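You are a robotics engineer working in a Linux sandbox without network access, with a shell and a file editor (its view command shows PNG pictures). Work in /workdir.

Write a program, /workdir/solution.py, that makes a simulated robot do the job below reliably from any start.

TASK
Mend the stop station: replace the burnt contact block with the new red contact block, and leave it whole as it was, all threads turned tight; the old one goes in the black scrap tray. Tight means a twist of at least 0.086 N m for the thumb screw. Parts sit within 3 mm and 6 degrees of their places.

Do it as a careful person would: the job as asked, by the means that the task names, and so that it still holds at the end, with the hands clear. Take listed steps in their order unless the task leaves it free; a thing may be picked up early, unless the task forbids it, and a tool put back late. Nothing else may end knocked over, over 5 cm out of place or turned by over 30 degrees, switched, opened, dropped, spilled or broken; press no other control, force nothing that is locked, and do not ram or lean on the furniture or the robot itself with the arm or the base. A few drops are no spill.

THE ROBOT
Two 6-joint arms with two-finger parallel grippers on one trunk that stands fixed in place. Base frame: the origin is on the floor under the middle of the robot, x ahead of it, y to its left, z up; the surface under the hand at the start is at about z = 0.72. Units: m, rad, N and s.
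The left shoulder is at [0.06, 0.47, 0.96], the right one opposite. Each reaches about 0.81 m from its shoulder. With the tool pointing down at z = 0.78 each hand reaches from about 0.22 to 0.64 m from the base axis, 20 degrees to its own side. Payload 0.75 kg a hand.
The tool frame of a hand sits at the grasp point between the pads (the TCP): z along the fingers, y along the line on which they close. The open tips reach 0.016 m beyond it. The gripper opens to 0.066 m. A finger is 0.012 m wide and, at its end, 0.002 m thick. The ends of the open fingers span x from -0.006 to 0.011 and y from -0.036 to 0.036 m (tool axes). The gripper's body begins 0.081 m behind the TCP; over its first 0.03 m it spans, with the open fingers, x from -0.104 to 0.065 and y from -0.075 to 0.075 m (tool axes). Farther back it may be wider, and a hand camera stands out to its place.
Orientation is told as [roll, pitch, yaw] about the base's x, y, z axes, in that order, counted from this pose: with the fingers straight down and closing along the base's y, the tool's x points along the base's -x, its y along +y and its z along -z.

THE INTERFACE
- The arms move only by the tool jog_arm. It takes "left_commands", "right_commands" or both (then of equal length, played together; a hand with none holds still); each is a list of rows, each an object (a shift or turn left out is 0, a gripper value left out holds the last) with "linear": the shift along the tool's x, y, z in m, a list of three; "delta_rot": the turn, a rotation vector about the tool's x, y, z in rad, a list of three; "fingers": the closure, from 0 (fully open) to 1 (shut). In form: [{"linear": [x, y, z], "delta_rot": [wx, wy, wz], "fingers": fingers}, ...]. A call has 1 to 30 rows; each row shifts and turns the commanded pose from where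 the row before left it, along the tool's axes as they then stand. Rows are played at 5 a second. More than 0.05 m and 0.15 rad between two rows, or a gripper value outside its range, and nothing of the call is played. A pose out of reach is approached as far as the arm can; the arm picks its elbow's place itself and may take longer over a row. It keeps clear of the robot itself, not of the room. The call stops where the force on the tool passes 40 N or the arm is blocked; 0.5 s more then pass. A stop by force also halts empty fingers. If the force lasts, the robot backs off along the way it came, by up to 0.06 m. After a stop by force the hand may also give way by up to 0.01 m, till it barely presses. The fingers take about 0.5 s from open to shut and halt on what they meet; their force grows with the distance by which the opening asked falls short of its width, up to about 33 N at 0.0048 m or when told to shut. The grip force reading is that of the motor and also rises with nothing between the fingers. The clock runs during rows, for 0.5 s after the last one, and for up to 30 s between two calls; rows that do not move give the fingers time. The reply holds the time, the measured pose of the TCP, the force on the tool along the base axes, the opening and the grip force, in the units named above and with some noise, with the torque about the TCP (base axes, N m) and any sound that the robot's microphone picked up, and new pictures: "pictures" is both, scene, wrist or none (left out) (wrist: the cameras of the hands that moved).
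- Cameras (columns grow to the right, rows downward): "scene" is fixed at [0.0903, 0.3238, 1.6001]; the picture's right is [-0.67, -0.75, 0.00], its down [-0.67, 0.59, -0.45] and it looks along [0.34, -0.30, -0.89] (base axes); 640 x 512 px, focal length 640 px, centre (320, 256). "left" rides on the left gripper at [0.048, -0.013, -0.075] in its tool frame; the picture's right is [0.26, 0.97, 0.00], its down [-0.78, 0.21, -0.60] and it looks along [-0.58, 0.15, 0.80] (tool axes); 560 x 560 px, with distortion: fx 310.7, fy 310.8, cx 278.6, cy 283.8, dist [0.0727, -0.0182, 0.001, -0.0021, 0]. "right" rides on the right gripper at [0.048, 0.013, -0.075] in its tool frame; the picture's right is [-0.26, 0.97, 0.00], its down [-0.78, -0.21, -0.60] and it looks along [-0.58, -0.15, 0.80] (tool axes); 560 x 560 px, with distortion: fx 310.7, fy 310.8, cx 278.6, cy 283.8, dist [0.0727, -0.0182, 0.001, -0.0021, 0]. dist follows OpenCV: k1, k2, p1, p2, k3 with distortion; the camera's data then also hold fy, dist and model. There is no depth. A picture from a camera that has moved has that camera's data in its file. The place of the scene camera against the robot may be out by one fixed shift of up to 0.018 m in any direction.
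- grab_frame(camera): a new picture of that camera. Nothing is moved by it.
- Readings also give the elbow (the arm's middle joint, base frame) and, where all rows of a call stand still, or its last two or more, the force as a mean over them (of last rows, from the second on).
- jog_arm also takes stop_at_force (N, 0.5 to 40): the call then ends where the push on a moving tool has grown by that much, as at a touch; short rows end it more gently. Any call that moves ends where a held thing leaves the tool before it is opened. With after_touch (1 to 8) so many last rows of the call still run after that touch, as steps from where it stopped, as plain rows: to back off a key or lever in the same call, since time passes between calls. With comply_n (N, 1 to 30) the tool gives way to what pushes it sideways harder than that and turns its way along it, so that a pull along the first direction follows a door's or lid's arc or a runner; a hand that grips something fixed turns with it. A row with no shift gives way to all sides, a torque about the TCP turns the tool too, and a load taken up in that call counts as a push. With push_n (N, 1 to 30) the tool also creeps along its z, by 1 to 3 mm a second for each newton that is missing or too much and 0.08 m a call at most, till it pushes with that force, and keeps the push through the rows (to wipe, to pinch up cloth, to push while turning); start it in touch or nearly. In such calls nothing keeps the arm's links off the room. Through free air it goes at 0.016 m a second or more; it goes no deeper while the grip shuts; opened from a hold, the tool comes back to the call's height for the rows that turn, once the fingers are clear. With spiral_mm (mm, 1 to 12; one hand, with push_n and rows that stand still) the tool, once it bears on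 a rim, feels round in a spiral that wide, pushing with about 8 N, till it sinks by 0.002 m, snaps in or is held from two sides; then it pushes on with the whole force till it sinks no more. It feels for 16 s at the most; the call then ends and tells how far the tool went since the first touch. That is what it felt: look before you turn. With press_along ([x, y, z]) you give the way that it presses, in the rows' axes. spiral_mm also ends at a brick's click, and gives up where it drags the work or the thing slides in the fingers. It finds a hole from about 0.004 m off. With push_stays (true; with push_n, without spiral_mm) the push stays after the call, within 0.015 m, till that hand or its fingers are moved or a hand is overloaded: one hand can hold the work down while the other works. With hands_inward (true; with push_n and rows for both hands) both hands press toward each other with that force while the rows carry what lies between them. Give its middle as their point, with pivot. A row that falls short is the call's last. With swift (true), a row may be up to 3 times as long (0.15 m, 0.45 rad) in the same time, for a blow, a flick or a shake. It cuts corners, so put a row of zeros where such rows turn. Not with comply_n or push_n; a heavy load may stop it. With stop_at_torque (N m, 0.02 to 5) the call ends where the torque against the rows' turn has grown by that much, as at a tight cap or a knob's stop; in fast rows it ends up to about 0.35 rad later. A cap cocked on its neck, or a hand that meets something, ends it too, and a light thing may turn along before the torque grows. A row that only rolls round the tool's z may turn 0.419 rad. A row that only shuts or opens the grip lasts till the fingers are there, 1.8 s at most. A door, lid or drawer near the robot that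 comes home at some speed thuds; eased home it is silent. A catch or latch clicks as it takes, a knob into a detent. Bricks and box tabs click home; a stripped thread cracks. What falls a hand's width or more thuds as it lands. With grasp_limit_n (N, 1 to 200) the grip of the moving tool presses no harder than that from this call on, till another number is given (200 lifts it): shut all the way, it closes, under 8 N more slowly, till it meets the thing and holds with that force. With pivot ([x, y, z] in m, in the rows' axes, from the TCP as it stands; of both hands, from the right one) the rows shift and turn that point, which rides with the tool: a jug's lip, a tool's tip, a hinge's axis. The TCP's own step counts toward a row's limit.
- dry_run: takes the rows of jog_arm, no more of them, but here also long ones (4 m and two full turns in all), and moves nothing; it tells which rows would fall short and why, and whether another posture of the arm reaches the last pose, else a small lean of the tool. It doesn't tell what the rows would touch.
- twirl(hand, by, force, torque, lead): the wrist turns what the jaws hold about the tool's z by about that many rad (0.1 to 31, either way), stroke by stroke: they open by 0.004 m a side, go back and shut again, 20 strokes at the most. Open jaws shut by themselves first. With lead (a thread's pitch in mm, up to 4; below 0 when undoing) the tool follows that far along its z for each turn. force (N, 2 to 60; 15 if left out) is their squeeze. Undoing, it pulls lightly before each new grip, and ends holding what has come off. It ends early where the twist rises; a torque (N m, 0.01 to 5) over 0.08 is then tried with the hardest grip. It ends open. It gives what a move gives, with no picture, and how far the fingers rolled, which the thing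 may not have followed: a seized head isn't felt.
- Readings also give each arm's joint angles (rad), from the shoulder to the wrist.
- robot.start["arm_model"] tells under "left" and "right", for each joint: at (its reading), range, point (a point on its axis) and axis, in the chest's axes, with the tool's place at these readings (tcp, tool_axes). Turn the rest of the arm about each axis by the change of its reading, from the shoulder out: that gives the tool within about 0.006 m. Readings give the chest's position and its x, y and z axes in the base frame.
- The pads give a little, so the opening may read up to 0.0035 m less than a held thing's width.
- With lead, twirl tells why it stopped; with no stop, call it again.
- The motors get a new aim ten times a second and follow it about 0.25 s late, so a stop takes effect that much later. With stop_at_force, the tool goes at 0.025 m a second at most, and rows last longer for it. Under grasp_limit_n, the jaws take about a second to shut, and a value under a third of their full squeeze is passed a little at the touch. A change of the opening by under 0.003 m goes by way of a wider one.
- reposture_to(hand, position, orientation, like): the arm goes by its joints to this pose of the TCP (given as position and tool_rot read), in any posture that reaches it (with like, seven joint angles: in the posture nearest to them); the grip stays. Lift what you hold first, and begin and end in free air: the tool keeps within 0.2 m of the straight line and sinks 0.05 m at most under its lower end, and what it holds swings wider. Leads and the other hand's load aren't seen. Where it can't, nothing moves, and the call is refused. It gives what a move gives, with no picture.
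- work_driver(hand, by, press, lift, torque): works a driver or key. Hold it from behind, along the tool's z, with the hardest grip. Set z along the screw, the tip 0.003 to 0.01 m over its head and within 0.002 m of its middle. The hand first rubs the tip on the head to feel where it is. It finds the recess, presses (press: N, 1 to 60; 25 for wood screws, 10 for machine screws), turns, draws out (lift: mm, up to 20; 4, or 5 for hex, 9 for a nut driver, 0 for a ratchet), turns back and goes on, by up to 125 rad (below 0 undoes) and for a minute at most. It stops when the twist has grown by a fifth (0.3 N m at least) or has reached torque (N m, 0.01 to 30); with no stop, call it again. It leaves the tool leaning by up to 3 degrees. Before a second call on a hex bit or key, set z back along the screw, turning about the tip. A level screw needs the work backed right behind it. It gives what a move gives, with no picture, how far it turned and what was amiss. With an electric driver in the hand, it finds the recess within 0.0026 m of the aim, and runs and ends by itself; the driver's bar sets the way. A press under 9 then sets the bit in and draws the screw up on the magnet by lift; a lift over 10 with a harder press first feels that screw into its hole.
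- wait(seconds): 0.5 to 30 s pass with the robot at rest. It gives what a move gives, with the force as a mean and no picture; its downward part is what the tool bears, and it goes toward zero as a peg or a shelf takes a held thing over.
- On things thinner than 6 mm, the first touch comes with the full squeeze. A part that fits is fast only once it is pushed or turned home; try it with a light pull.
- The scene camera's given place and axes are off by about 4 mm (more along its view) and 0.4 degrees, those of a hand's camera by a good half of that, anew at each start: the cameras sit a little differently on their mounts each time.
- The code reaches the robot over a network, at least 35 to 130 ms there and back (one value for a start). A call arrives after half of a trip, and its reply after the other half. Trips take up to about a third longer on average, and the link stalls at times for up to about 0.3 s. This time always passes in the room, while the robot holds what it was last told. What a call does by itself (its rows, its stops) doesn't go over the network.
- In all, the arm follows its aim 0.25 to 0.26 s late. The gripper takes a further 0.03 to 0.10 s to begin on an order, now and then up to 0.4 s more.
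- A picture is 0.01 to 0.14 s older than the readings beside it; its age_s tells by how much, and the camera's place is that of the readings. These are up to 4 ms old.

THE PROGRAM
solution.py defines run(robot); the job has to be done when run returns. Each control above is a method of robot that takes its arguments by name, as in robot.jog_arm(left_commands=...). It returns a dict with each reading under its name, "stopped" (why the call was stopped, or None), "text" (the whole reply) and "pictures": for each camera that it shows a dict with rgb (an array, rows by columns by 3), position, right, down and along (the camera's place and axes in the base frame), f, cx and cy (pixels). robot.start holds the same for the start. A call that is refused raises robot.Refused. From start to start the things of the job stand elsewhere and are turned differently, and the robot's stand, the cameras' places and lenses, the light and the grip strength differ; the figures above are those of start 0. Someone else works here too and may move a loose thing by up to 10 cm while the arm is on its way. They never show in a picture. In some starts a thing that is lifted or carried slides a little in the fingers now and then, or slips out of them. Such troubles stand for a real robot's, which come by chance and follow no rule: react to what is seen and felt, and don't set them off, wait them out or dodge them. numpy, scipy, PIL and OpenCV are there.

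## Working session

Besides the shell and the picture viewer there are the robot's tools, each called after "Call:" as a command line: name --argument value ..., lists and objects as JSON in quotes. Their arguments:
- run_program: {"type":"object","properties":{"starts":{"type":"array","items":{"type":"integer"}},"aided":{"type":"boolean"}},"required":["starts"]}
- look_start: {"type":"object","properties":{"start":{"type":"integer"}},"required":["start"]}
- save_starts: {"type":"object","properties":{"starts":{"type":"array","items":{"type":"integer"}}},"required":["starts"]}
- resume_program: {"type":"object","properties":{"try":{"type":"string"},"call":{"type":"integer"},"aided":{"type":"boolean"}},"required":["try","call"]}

Start 0 reads:
t: 0.0
left_position: [0.4711, 0.3443, 1.0022]
left_tool_rot: [0.005, 0.014, -0.005]
left_ft_force: [-0.1, 1.3, 0.7]
left_wrist_torque: [0.02, -0.02, 0.02]
left_finger_gap: 0.0659
left_gripper_force: 0.2
left_joint angles: [0.297, 0.26, 0.0, 1.421, -0.002, 1.478, 0.293]
left_elbow: [0.1898, 0.4294, 1.2329]
right_position: [0.2861, -0.0364, 1.0405]
right_tool_rot: [-0.016, 0.009, 0.003]
right_ft_force: [0.6, -0.3, -0.6]
right_wrist_torque: [0.0, 0.03, 0.0]
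right_finger_gap: 0.066
right_gripper_force: 0.1
right_joint angles: [1.091, 0.499, 0.0, 0.918, 0.0, 1.742, 1.086]
right_elbow: [0.1518, -0.2928, 1.1933]
chest position: [0.0, -0.0002, 0.9602]
chest axes: [[1.0, -0.0002, 0.0], [0.0002, 1.0, 0.0], [0.0, 0.0, 1.0]]
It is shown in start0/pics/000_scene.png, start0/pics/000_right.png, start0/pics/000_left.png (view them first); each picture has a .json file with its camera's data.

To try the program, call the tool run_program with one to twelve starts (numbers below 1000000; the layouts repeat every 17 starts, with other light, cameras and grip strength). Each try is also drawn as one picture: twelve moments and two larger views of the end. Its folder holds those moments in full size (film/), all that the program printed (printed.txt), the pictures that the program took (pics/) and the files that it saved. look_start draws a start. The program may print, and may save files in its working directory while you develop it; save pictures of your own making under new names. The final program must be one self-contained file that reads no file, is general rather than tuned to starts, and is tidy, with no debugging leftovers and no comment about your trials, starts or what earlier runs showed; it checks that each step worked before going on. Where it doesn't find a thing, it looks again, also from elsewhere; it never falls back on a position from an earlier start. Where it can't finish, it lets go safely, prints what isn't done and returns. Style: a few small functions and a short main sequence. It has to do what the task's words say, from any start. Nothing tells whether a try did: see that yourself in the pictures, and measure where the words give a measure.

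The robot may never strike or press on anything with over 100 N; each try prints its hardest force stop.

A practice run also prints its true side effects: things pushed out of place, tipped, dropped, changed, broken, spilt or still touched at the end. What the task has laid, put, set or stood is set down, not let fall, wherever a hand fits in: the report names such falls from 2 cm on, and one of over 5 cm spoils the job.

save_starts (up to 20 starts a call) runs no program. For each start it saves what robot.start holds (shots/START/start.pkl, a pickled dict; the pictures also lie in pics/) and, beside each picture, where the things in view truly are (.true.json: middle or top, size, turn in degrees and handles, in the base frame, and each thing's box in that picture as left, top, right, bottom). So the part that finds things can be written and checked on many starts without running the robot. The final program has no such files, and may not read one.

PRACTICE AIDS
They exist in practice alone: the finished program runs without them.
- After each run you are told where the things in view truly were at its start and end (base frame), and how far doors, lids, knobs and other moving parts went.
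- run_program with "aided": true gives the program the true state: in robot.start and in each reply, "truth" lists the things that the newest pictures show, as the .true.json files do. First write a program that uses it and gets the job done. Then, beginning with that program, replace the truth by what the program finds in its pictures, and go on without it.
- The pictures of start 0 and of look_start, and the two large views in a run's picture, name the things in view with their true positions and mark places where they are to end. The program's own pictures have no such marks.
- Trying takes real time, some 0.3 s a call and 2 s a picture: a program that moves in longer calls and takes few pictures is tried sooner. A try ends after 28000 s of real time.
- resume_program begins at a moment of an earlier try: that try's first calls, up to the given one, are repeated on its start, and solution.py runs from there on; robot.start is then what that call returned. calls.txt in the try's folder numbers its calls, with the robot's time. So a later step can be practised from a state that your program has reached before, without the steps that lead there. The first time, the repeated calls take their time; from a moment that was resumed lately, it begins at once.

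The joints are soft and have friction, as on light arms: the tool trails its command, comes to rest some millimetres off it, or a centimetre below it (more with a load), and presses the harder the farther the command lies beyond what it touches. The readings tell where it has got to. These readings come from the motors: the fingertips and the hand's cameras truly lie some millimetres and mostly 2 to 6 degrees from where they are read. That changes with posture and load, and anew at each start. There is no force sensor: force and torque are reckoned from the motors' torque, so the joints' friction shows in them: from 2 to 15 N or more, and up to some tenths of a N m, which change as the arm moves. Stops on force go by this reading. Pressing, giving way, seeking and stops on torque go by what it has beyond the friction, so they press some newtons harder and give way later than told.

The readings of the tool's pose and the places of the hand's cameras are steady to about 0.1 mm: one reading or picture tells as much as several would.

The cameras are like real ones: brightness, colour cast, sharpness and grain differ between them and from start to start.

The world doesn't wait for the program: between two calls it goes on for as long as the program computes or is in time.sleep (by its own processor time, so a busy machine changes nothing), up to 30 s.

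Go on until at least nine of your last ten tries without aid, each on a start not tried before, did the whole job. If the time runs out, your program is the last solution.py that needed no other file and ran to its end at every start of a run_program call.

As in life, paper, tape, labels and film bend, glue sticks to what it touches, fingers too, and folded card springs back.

```bash
cd /workdir; ls -laR . | head -50; for f in start0/pics/*.json; do echo $f; cat $f; echo; done; nproc; free -g; python3 -c "import cv2, scipy, numpy; print(cv2.__version__, scipy.__version__, numpy.__version__)"
```

```text
.:
total 16
drwxr-xr-x  4 agent agent 4096 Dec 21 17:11 .
drwxr-xr-x 22 root  root  4096 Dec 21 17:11 ..
drwxr-xr-x  2 agent agent 4096 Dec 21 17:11 pics
drwxr-xr-x  3 agent agent 4096 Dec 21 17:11 start0

./pics:
total 8
drwxr-xr-x 2 agent agent 4096 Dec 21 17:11 .
drwxr-xr-x 4 agent agent 4096 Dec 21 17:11 ..

./start0:
total 12
drwxr-xr-x 3 agent agent 4096 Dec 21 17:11 .
drwxr-xr-x 4 agent agent 4096 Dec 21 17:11 ..
drwxr-xr-x 2 agent agent 4096 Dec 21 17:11 pics

./start0/pics:
total 1228
drwxr-xr-x 2 agent agent   4096 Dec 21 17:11 .
drwxr-xr-x 3 agent agent   4096 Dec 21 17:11 ..
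-rw-r--r-- 1 agent agent    273 Jan  1  1970 000_left.json
-rw-r--r-- 1 agent agent 386896 Jan  1  1970 000_left.png
-rw-r--r-- 1 agent agent    279 Jan  1  1970 000_right.json
-rw-r--r-- 1 agent agent 394884 Jan  1  1970 000_right.png
-rw-r--r-- 1 agent agent    198 Jan  1  1970 000_scene.json
-rw-r--r-- 1 agent agent 448742 Jan  1  1970 000_scene.png
start0/pics/000_left.json
{"position": [0.4235, 0.3318, 1.0774], "right": [-0.253, 0.9674, 0.0088], "down": [0.784, 0.1997, 0.5877], "along": [0.5668, 0.1556, -0.809], "f": 310.7, "cx": 278.6, "cy": 283.8, "fy": 310.8, "dist": [0.0727, -0.0182, 0.001, -0.0021, 0], "model": "radial", "age_s": 0.044}
start0/pics/000_right.json
{"position": [0.2385, -0.0242, 1.1148], "right": [0.2513, 0.9678, -0.0171], "down": [0.7806, -0.1923, 0.5947], "along": [0.5723, -0.1628, -0.8037], "f": 310.7, "cx": 278.6, "cy": 283.8, "fy": 310.8, "dist": [0.0727, -0.0182, 0.001, -0.0021, 0], "model": "radial", "age_s": 0.016}
start0/pics/000_scene.json
{"position": [0.0903, 0.3238, 1.6001], "right": [-0.6667, -0.7453, 0.0], "down": [-0.665, 0.5948, -0.4516], "along": [0.3366, -0.3011, -0.8922], "f": 640.0, "cx": 320.0, "cy": 256.0, "age_s": 0.088}
2
               total        used        free      shared  buff/cache   available
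Mem:               3           0           3           0           0           3
Swap:              0           0           0
4.12.0 1.16.1 2.3.5
```

View /workdir/start0/pics/000_scene.png

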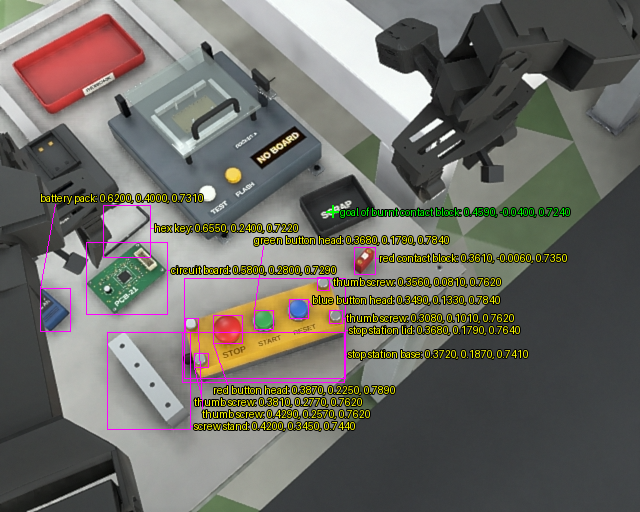

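View /workdir/start0/pics/000_right.png

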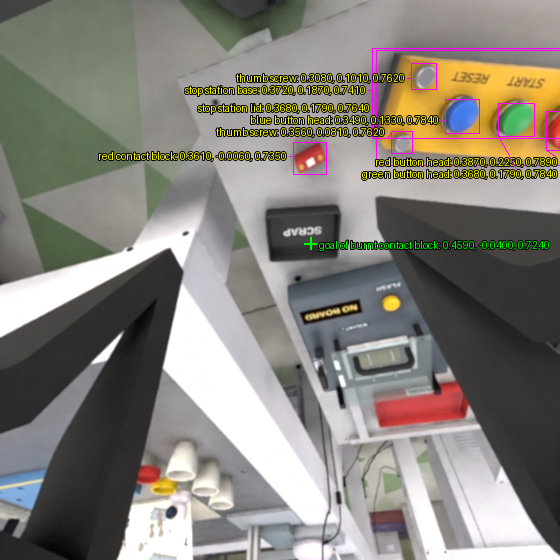

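View /workdir/start0/pics/000_left.png

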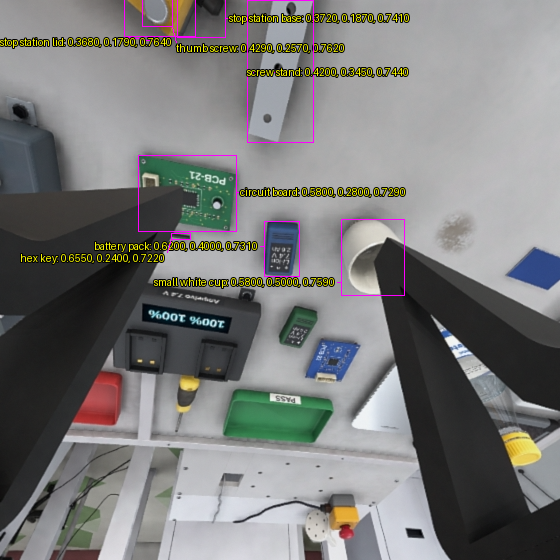

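Call:
save_starts --starts '[0,1,2,3,4,5,6,7,8,9,10,11,12,13,14,15,16]'

```text
shots/0: start.pkl, pics/000_scene.true.json, pics/000_right.true.json, pics/000_left.true.json
shots/1: start.pkl, pics/000_scene.true.json, pics/000_right.true.json, pics/000_left.true.json
shots/2: start.pkl, pics/000_scene.true.json, pics/000_right.true.json, pics/000_left.true.json
shots/3: start.pkl, pics/000_scene.true.json, pics/000_right.true.json, pics/000_left.true.json
shots/4: start.pkl, pics/000_scene.true.json, pics/000_right.true.json, pics/000_left.true.json
shots/5: start.pkl, pics/000_scene.true.json, pics/000_right.true.json, pics/000_left.true.json
shots/6: start.pkl, pics/000_scene.true.json, pics/000_right.true.json, pics/000_left.true.json
shots/7: start.pkl, pics/000_scene.true.json, pics/000_right.true.json, pics/000_left.true.json
shots/8: start.pkl, pics/000_scene.true.json, pics/000_right.true.json, pics/000_left.true.json
shots/9: start.pkl, pics/000_scene.true.json, pics/000_right.true.json, pics/000_left.true.json
shots/10: start.pkl, pics/000_scene.true.json, pics/000_right.true.json, pics/000_left.true.json
shots/11: start.pkl, pics/000_scene.true.json, pics/000_right.true.json, pics/000_left.true.json
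shots/12: start.pkl, pics/000_scene.true.json, pics/000_right.true.json, pics/000_left.true.json
shots/13: start.pkl, pics/000_scene.true.json, pics/000_right.true.json, pics/000_left.true.json
shots/14: start.pkl, pics/000_scene.true.json, pics/000_right.true.json, pics/000_left.true.json
shots/15: start.pkl, pics/000_scene.true.json, pics/000_right.true.json, pics/000_left.true.json
shots/16: start.pkl, pics/000_scene.true.json, pics/000_right.true.json, pics/000_left.true.json
```

Call:
look_start --start 1

```text
t: 0.0
left_position: [0.3606, 0.2104, 1.0129]
left_tool_rot: [0.01, 0.01, -0.004]
left_ft_force: [-0.7, -0.3, -0.7]
left_wrist_torque: [0.01, -0.01, 0.04]
left_finger_gap: 0.066
left_gripper_force: 0.0
left_joint angles: [0.712, 0.145, 0.0, 1.545, 0.0, 1.468, 0.709]
left_elbow: [0.1385, 0.4016, 1.2465]
right_position: [0.3803, -0.1703, 0.9789]
right_tool_rot: [-0.01, 0.01, 0.004]
right_ft_force: [-1.1, -0.2, 0.4]
right_wrist_torque: [0.05, -0.03, 0.01]
right_finger_gap: 0.0662
right_gripper_force: 0.1
right_joint angles: [0.752, 0.302, 0.0, 1.436, 0.0, 1.419, 0.749]
right_elbow: [0.1671, -0.3703, 1.2254]
chest position: [-0.0001, -0.0, 0.96]
chest axes: [[1.0, -0.0002, 0.0], [0.0002, 1.0, 0.0], [0.0, 0.0, 1.0]]
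pictures: runs/002_start1/pics/000_scene.png, runs/002_start1/pics/000_right.png, runs/002_start1/pics/000_left.png
```

```bash
cd /workdir; ls shots/0 shots/0/pics; cat shots/0/pics/000_scene.true.json; echo; python3 -c "
import pickle
s=pickle.load(open('shots/0/start.pkl','rb'))
for k,v in s.items():
    if k=='pictures':
        for c,p in v.items(): print(c,{a:(b if a!='rgb' else b.shape) for a,b in p.items()})
    else: print(k,':',v)
"
```

```text
shots/0:
pics
start.pkl

shots/0/pics:
000_left.json
000_left.png
000_left.true.json
000_right.json
000_right.png
000_right.true.json
000_scene.json
000_scene.png
000_scene.true.json
{"time_s": 0.0, "things": [{"name": "stop station base", "centre": [0.372, 0.187, 0.741], "size": [0.228, 0.072, 0.042], "yaw": -113.0, "tilt": 0, "foot_top_z": [0.72, 0.762], "box": [182, 332, 344, 382]}, {"name": "stop station lid", "centre": [0.368, 0.179, 0.764], "size": [0.21, 0.072, 0.044], "yaw": -113.0, "tilt": 0, "foot_top_z": [0.742, 0.786], "box": [184, 278, 345, 378]}, {"name": "red contact block", "centre": [0.361, -0.006, 0.735], "size": [0.014, 0.034, 0.03], "yaw": -170.0, "tilt": 0, "foot_top_z": [0.72, 0.75], "box": [354, 247, 375, 274]}, {"name": "red button head", "centre": [0.387, 0.225, 0.789], "size": [0.038, 0.038, 0.034], "yaw": -113.0, "tilt": 0, "foot_top_z": [0.772, 0.806], "box": [213, 315, 242, 343]}, {"name": "green button head", "centre": [0.368, 0.179, 0.784], "size": [0.025, 0.025, 0.023], "yaw": -113.0, "tilt": 0, "foot_top_z": [0.772, 0.795], "box": [254, 310, 273, 329]}, {"name": "blue button head", "centre": [0.349, 0.133, 0.784], "size": [0.025, 0.025, 0.023], "yaw": -113.0, "tilt": 0, "foot_top_z": [0.772, 0.795], "box": [289, 299, 308, 318]}, {"name": "thumb screw", "centre": [0.381, 0.277, 0.762], "size":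 [0.016, 0.016, 0.06], "yaw": -113.0, "tilt": 0, "foot_top_z": [0.732, 0.792], "box": [194, 353, 208, 367]}, {"name": "thumb screw", "centre": [0.429, 0.257, 0.762], "size": [0.016, 0.016, 0.06], "yaw": -113.0, "tilt": 0, "foot_top_z": [0.732, 0.792], "box": [185, 318, 198, 332]}, {"name": "thumb screw", "centre": [0.308, 0.101, 0.762], "size": [0.016, 0.016, 0.06], "yaw": -113.0, "tilt": 0, "foot_top_z": [0.732, 0.792], "box": [329, 310, 342, 323]}, {"name": "thumb screw", "centre": [0.356, 0.081, 0.762], "size": [0.016, 0.016, 0.06], "yaw": -113.0, "tilt": 0, "foot_top_z": [0.732, 0.792], "box": [317, 277, 329, 290]}, {"name": "black scrap tray", "top": [0.459, -0.04, 0.724], "size": [0.094, 0.069], "yaw": -104.0}, {"name": "screw stand", "centre": [0.42, 0.345, 0.744], "size": [0.028, 0.14, 0.048], "yaw": -90.0, "tilt": 0, "foot_top_z": [0.72, 0.768], "box": [107, 332, 190, 429]}, {"name": "circuit board", "centre": [0.58, 0.28, 0.729], "size": [0.1, 0.07, 0.019], "yaw": -86.0, "tilt": 0, "foot_top_z": [0.72, 0.738], "box": [86, 242, 167, 314]}, {"name": "small white cup", "centre": [0.58, 0.5, 0.759], "size": [0.072, 0.07, 0.078], "yaw": -90.0, "tilt": 0, "foot_top_z": [0.72, 0.798]}, {"name": "battery pack", "centre": [0.62, 0.4, 0.731], "size": [0.038, 0.07, 0.022], "yaw": -80.0, "tilt": 0, "foot_top_z": [0.72, 0.742], "box": [40, 288, 70, 331]}, {"name": "hex key", "centre": [0.655, 0.24, 0.722], "size": [0.095, 0.036, 0.005], "yaw": -85.0, "tilt": 0, "foot_top_z": [0.72, 0.725], "handles": [[0.639, 0.248, 0.722]], "box": [103, 205, 150, 257]}]}
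stopped : None
text : t: 0.0
left_position: [0.4711, 0.3443, 1.0022]
left_tool_rot: [0.005, 0.014, -0.005]
left_ft_force: [-0.1, 1.3, 0.7]
left_wrist_torque: [0.02, -0.02, 0.02]
left_finger_gap: 0.0659
left_gripper_force: 0.2
left_joint angles: [0.297, 0.26, 0.0, 1.421, -0.002, 1.478, 0.293]
left_elbow: [0.1898, 0.4294, 1.2329]
right_position: [0.2861, -0.0364, 1.0405]
right_tool_rot: [-0.016, 0.009, 0.003]
right_ft_force: [0.6, -0.3, -0.6]
right_wrist_torque: [0.0, 0.03, 0.0]
right_finger_gap: 0.066
right_gripper_force: 0.1
right_joint angles: [1.091, 0.499, 0.0, 0.918, 0.0, 1.742, 1.086]
right_elbow: [0.1518, -0.2928, 1.1933]
chest position: [0.0, -0.0002, 0.9602]
chest axes: [[1.0, -0.0002, 0.0], [0.0002, 1.0, 0.0], [0.0, 0.0, 1.0]]
t : 0.0
left_position : [0.4711, 0.3443, 1.0022]
left_tool_rot : [0.005, 0.014, -0.005]
left_ft_force : [-0.1, 1.3, 0.7]
left_wrist_torque : [0.02, -0.02, 0.02]
left_finger_gap : 0.0659
left_gripper_force : 0.2
left_joint angles : [0.297, 0.26, 0.0, 1.421, -0.002, 1.478, 0.293]
left_elbow : [0.1898, 0.4294, 1.2329]
right_position : [0.2861, -0.0364, 1.0405]
right_tool_rot : [-0.016, 0.009, 0.003]
right_ft_force : [0.6, -0.3, -0.6]
right_wrist_torque : [0.0, 0.03, 0.0]
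right_finger_gap : 0.066
right_gripper_force : 0.1
right_joint angles : [1.091, 0.499, 0.0, 0.918, 0.0, 1.742, 1.086]
right_elbow : [0.1518, -0.2928, 1.1933]
chest position : [0.0, -0.0002, 0.9602]
chest axes : [[1.0, -0.0002, 0.0], [0.0002, 1.0, 0.0], [0.0, 0.0, 1.0]]
scene {'position': array([0.0903, 0.3238, 1.6001]), 'right': array([-0.6667, -0.7453,  0.    ]), 'down': array([-0.665 ,  0.5948, -0.4516]), 'along': array([ 0.3366, -0.3011, -0.8922]), 'f': 640.0, 'cx': 320.0, 'cy': 256.0, 'age_s': 0.088, 'rgb': (512, 640, 3)}
right {'position': array([ 0.2385, -0.0242,  1.1148]), 'right': array([ 0.2513,  0.9678, -0.0171]), 'down': array([ 0.7806, -0.1923,  0.5947]), 'along': array([ 0.5723, -0.1628, -0.8037]), 'f': 310.7, 'cx': 278.6, 'cy': 283.8, 'fy': 310.8, 'dist': array([ 0.0727, -0.0182,  0.001 , -0.0021,  0.    ]), 'model': 'radial', 'age_s': 0.016, 'rgb': (560, 560, 3)}
left {'position': array([0.4235, 0.3318, 1.0774]), 'right': array([-0.253 ,  0.9674,  0.0088]), 'down': array([0.784 , 0.1997, 0.5877]), 'along': array([ 0.5668,  0.1556, -0.809 ]), 'f': 310.7, 'cx': 278.6, 'cy': 283.8, 'fy': 310.8, 'dist': array([ 0.0727, -0.0182,  0.001 , -0.0021,  0.    ]), 'model': 'radial', 'age_s': 0.044, 'rgb': (560, 560, 3)}
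arm_model : {'left': {'at': [0.2974, 0.26005, 0.0, 1.42, -0.00105, 1.47742, 0.29252], 'range': [[-3.05433, 3.05433], [-1.81514, 1.22173], [0.0, 0.0], [0.03491, 3.10669], [-3.05433, 3.05433], [-1.8326, 2.19911], [-3.05433, 3.05433]], 'point': [[0.06, 0.47, -0.0481], [0.06, 0.47, 0.0], [0.06, 0.47, 0.0], [0.1888, 0.4305, 0.2746], [0.3788, 0.3723, 0.2528], [0.4739, 0.3431, 0.2419], [0.4723, 0.3437, 0.1372]], 'axis': [[0.0, 0.0, -1.0], [0.2931, 0.9561, 0.0], [0.0, 0.0, 0.0], [0.2931, 0.9561, 0.0], [-0.9504, 0.2914, 0.1091], [0.2932, 0.956, 0.0011], [0.0149, -0.0057, 0.9999]], 'slides': [False, False, False, False, False, False, False], 'tcp': [0.471, 0.3443, 0.0422], 'tool_axes': [[-0.9999, 0.0042, 0.0141], [0.0043, 1.0, 0.0057], [-0.0141, 0.0057, -0.9999]]}, 'right': {'at': [1.09013, 0.49969, 0.0, 0.91874, 0.00052, 1.74131, 1.08594], 'range': [[-3.05433, 3.05433], [-1.81514, 1.22173], [0.0, 0.0], [0.03491, 3.10669], [-3.05433, 3.05433], [-1.8326, 2.19911], [-3.05433, 3.05433]], 'point': [[0.06, -0.47, -0.048], [0.06, -0.47, 0.0], [0.06, -0.47, 0.0], [0.1506, -0.2962, 0.2348], [0.2421, -0.1209, 0.2651], [0.2878, -0.0333, 0.2803], [0.2868, -0.0349, 0.1756]], 'axis': [[0.0, 0.0, 1.0], [-0.8867, 0.4624, 0.0], [0.0, 0.0, 0.0], [-0.8867, 0.4624, 0.0], [0.4571, 0.8764, 0.1518], [-0.8867, 0.4624, 0.0006], [-0.0089, -0.0157, -0.9998]], 'slides': [False, False, False, False, False, False, False], 'tcp': [0.2861, -0.0364, 0.0806], 'tool_axes': [[-1.0, -0.0034, 0.0081], [-0.0035, 0.9999, -0.0157], [-0.0081, -0.0157, -0.9998]]}}
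```

View /workdir/runs/002_start1/pics/000_scene.png

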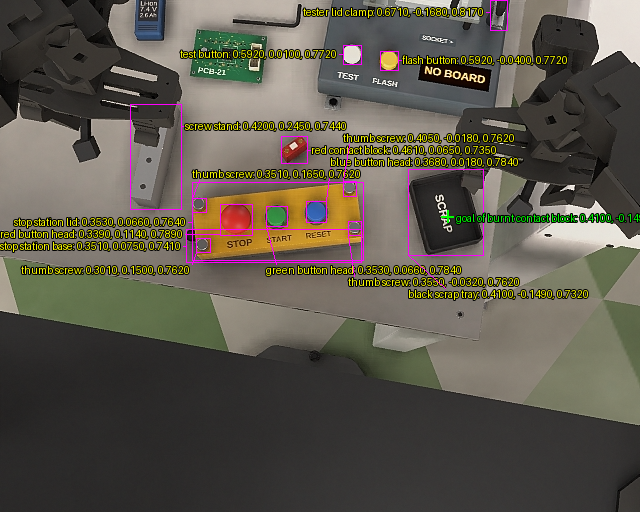

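```bash
cd /workdir; mkdir -p tmp; cat > tmp/ov.py <<'E'
import pickle, json, numpy as np, cv2
ims=[]
for i in range(17):
    s=pickle.load(open(f'shots/{i}/start.pkl','rb'))
    T={}
    for c in ['scene','left','right']:
        for t in json.load(open(f'shots/{i}/pics/000_{c}.true.json'))['things']:
            T.setdefault((t['name'],tuple(t.get('centre',t.get('top')))),t)
    print(i,'cam',s['pictures']['scene']['position'],s['pictures']['scene']['f'],'L',s['left_position'],'R',s['right_position'])
    for (n,c),t in T.items():
        if any(k in n for k in ['lid','contact','scrap','stand']) and 'tester' not in n: print('    ',n,c,t['size'],t['yaw'])
    print('     others:',sorted(set(n for n,c in T if not any(k in n for k in ['station','contact','scrap','stand','head','thumb']))))
    im=s['pictures']['scene']['rgb'][:,:,::-1].copy()
    cv2.putText(im,str(i),(10,40),0,1.3,(0,255,255),2)
    ims.append(im)
ims.append(ims[0]*0)
for k in range(3):
    a=ims[k*6:k*6+6]
    cv2.imwrite(f'tmp/ov{k}.png',np.vstack([np.hstack(a[:3]),np.hstack(a[3:])]))
E
python3 tmp/ov.py
```

```text
0 cam [0.0903 0.3238 1.6001] 640.0 L [0.4711, 0.3443, 1.0022] R [0.2861, -0.0364, 1.0405]
     stop station lid (0.368, 0.179, 0.764) [0.21, 0.072, 0.044] -113.0
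     red contact block (0.361, -0.006, 0.735) [0.014, 0.034, 0.03] -170.0
     black scrap tray (0.459, -0.04, 0.724) [0.094, 0.069] -104.0
     screw stand (0.42, 0.345, 0.744) [0.028, 0.14, 0.048] -90.0
     others: ['battery pack', 'circuit board', 'hex key', 'small white cup']
1 cam [ 0.1677 -0.0119  1.6482] 703.4 L [0.3606, 0.2104, 1.0129] R [0.3803, -0.1703, 0.9789]
     stop station lid (0.353, 0.066, 0.764) [0.21, 0.072, 0.044] -73.0
     red contact block (0.461, 0.065, 0.735) [0.014, 0.034, 0.03] -133.0
     black scrap tray (0.41, -0.149, 0.724) [0.094, 0.069] -157.0
     black scrap tray (0.41, -0.149, 0.732) [0.1, 0.075, 0.024] -157.0
     screw stand (0.42, 0.245, 0.744) [0.028, 0.14, 0.048] -90.0
     others: ['flash button', 'test button', 'tester lid clamp']
2 cam [ 0.0669 -0.2258  1.6066] 703.4 L [0.3299, 0.1244, 1.0417] R [0.3807, -0.1675, 0.9835]
     stop station lid (0.375, 0.035, 0.764) [0.21, 0.072, 0.044] -125.0
     red contact block (0.322, -0.141, 0.735) [0.014, 0.034, 0.03] 130.0
     black scrap tray (0.437, -0.164, 0.724) [0.094, 0.069] 101.0
     black scrap tray (0.437, -0.164, 0.732) [0.1, 0.075, 0.024] 101.0
     screw stand (0.42, 0.195, 0.744) [0.028, 0.14, 0.048] -90.0
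     others: ['flash button', 'test button', 'tester lid clamp']
3 cam [ 0.5255 -0.1086  1.624 ] 607.5 L [0.3761, 0.2425, 1.0295] R [0.3406, -0.0905, 1.0075]
     stop station lid (0.461, 0.122, 0.764) [0.21, 0.072, 0.044] -63.0
     red contact block (0.332, 0.207, 0.735) [0.014, 0.034, 0.03] -136.0
     black scrap tray (0.498, -0.066, 0.724) [0.094, 0.069] -101.0
     screw stand (0.47, 0.295, 0.744) [0.028, 0.14, 0.048] -90.0
     black scrap tray (0.498, -0.066, 0.732) [0.1, 0.075, 0.024] -101.0
     others: ['circuit board', 'flash button', 'test button']
4 cam [0.1894 0.0206 1.6241] 703.4 L [0.386, 0.1569, 0.9605] R [0.322, -0.1445, 1.0256]
     stop station lid (0.344, -0.028, 0.764) [0.21, 0.072, 0.044] -138.0
     red contact block (0.406, 0.117, 0.735) [0.014, 0.034, 0.03] 100.0
     black scrap tray (0.343, -0.195, 0.724) [0.094, 0.069] -81.0
     screw stand (0.37, 0.195, 0.744) [0.028, 0.14, 0.048] -90.0
     black scrap tray (0.343, -0.195, 0.732) [0.1, 0.075, 0.024] -81.0
     others: ['battery pack', 'circuit board', 'test button']
5 cam [0.0778 0.0838 1.6367] 634.5 L [0.3376, 0.2463, 1.0595] R [0.3472, -0.058, 0.9821]
     stop station lid (0.329, 0.14, 0.764) [0.21, 0.072, 0.044] -91.0
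     red contact block (0.262, 0.083, 0.735) [0.014, 0.034, 0.03] 16.0
     black scrap tray (0.453, 0.026, 0.724) [0.094, 0.069] 56.0
     black scrap tray (0.453, 0.026, 0.732) [0.1, 0.075, 0.024] 56.0
     screw stand (0.42, 0.395, 0.744) [0.028, 0.14, 0.048] -90.0
     others: ['flash button', 'test button', 'tester lid clamp']
6 cam [0.3896 0.1715 1.6382] 660.3 L [0.3172, 0.3127, 1.011] R [0.2881, 0.005, 1.0338]
     stop station lid (0.455, 0.205, 0.764) [0.21, 0.072, 0.044] -127.0
     red contact block (0.384, 0.063, 0.735) [0.014, 0.034, 0.03] 34.0
     black scrap tray (0.515, 0.029, 0.724) [0.094, 0.069] -94.0
     screw stand (0.47, 0.395, 0.744) [0.028, 0.14, 0.048] -90.0
     black scrap tray (0.515, 0.029, 0.732) [0.1, 0.075, 0.024] -94.0
     others: ['circuit board', 'test button']
7 cam [0.3741 0.1081 1.6696] 645.3 L [0.4415, 0.3409, 1.0179] R [0.2882, -0.0166, 1.0639]
     stop station lid (0.321, 0.148, 0.764) [0.21, 0.072, 0.044] -87.0
     red contact block (0.3, -0.071, 0.735) [0.014, 0.034, 0.03] -13.0
     black scrap tray (0.454, 0.105, 0.724) [0.094, 0.069] -31.0
     screw stand (0.42, 0.345, 0.744) [0.028, 0.14, 0.048] -90.0
     others: ['battery pack', 'circuit board', 'small white cup', 'test button']
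8 cam [0.5165 0.0877 1.6283] 597.9 L [0.366, 0.2, 1.0065] R [0.3932, -0.1362, 0.9639]
     stop station lid (0.462, 0.109, 0.764) [0.21, 0.072, 0.044] -109.0
     red contact block (0.346, -0.083, 0.735) [0.014, 0.034, 0.03] 132.0
     black scrap tray (0.464, -0.085, 0.724) [0.094, 0.069] -74.0
     black scrap tray (0.464, -0.085, 0.732) [0.1, 0.075, 0.024] -74.0
     screw stand (0.47, 0.295, 0.744) [0.028, 0.14, 0.048] -90.0
     others: ['flash button', 'test button', 'tester lid clamp']
9 cam [ 0.2243 -0.2519  1.6112] 703.4 L [0.3443, 0.0742, 0.9784] R [0.4715, -0.2883, 0.9571]
     stop station lid (0.335, -0.006, 0.764) [0.21, 0.072, 0.044] -93.0
     red contact block (0.417, -0.086, 0.735) [0.014, 0.034, 0.03] -169.0
     black scrap tray (0.428, -0.186, 0.724) [0.094, 0.069] -88.0
     black scrap tray (0.428, -0.186, 0.732) [0.1, 0.075, 0.024] -88.0
     screw stand (0.37, 0.195, 0.744) [0.028, 0.14, 0.048] -90.0
     others: ['flash button', 'test button', 'tester lid clamp']
10 cam [ 0.0434 -0.1414  1.6393] 609.8 L [0.3441, 0.0747, 1.0284] R [0.3695, -0.193, 1.0021]
     stop station lid (0.396, 0.001, 0.764) [0.21, 0.072, 0.044] -71.0
     red contact block (0.259, -0.221, 0.735) [0.014, 0.034, 0.03] 104.0
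     black scrap tray (0.405, -0.192, 0.724) [0.094, 0.069] -104.0
     black scrap tray (0.405, -0.192, 0.732) [0.1, 0.075, 0.024] -104.0
     screw stand (0.37, 0.195, 0.744) [0.028, 0.14, 0.048] -90.0
     others: ['flash button', 'test button', 'tester lid clamp']
11 cam [ 0.4772 -0.0096  1.6409] 703.4 L [0.3931, 0.1371, 0.9632] R [0.3911, -0.1425, 0.9705]
     stop station lid (0.41, 0.068, 0.764) [0.21, 0.072, 0.044] -101.0
     red contact block (0.387, -0.097, 0.735) [0.014, 0.034, 0.03] -68.0
     black scrap tray (0.48, -0.125, 0.724) [0.094, 0.069] 79.0
     screw stand (0.47, 0.245, 0.744) [0.028, 0.14, 0.048] -90.0
     black scrap tray (0.48, -0.125, 0.732) [0.1, 0.075, 0.024] 79.0
     others: ['circuit board', 'flash button', 'test button']
12 cam [ 4.6600e-01 -1.2000e-03  1.6541e+00] 703.4 L [0.4127, 0.2422, 1.0061] R [0.3395, -0.0932, 1.0004]
     stop station lid (0.391, 0.129, 0.764) [0.21, 0.072, 0.044] -107.0
     red contact block (0.36, -0.038, 0.735) [0.014, 0.034, 0.03] 74.0
     black scrap tray (0.461, -0.104, 0.724) [0.094, 0.069] -112.0
     screw stand (0.42, 0.295, 0.744) [0.028, 0.14, 0.048] -90.0
     black scrap tray (0.461, -0.104, 0.732) [0.1, 0.075, 0.024] -112.0
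     others: ['circuit board', 'flash button', 'test button']
13 cam [0.1474 0.0223 1.6416] 703.4 L [0.3904, 0.3248, 1.0118] R [0.3418, -0.0853, 0.9963]
     stop station lid (0.386, 0.115, 0.764) [0.21, 0.072, 0.044] -93.0
     red contact block (0.47, 0.155, 0.735) [0.014, 0.034, 0.03] 115.0
     black scrap tray (0.512, -0.026, 0.724) [0.094, 0.069] -50.0
     screw stand (0.47, 0.345, 0.744) [0.028, 0.14, 0.048] -90.0
     black scrap tray (0.512, -0.026, 0.732) [0.1, 0.075, 0.024] -50.0
     others: ['circuit board', 'flash button', 'small white cup']
14 cam [0.4001 0.1598 1.6428] 703.4 L [0.4247, 0.2168, 0.9757] R [0.3468, -0.066, 1.0107]
     stop station lid (0.364, 0.067, 0.764) [0.21, 0.072, 0.044] -91.0
     red contact block (0.492, 0.199, 0.735) [0.014, 0.034, 0.03] 73.0
     black scrap tray (0.488, -0.048, 0.724) [0.094, 0.069] -124.0
     screw stand (0.47, 0.295, 0.744) [0.028, 0.14, 0.048] -90.0
     black scrap tray (0.488, -0.048, 0.732) [0.1, 0.075, 0.024] -124.0
     others: ['circuit board', 'flash button', 'test button']
15 cam [0.024  0.3218 1.9566] 703.4 L [0.345, 0.3112, 0.9905] R [0.3511, -0.0265, 0.999]
     stop station lid (0.387, 0.127, 0.764) [0.21, 0.072, 0.044] -108.0
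     red contact block (0.352, 0.322, 0.735) [0.014, 0.034, 0.03] -75.0
     black scrap tray (0.531, 0.039, 0.724) [0.094, 0.069] -112.0
     screw stand (0.47, 0.345, 0.744) [0.028, 0.14, 0.048] -90.0
     black scrap tray (0.531, 0.039, 0.732) [0.1, 0.075, 0.024] -112.0
     others: ['circuit board', 'flash button', 'test button']
16 cam [ 0.14   -0.0784  1.6453] 703.4 L [0.3843, 0.1615, 0.9865] R [0.3778, -0.1766, 1.0073]
     stop station lid (0.406, 0.032, 0.764) [0.21, 0.072, 0.044] -97.0
     red contact block (0.319, -0.095, 0.735) [0.014, 0.034, 0.03] -65.0
     black scrap tray (0.406, -0.185, 0.724) [0.094, 0.069] -97.0
     screw stand (0.42, 0.195, 0.744) [0.028, 0.14, 0.048] -90.0
     black scrap tray (0.406, -0.185, 0.732) [0.1, 0.075, 0.024] -97.0
     others: ['circuit board', 'flash button', 'test button']
```

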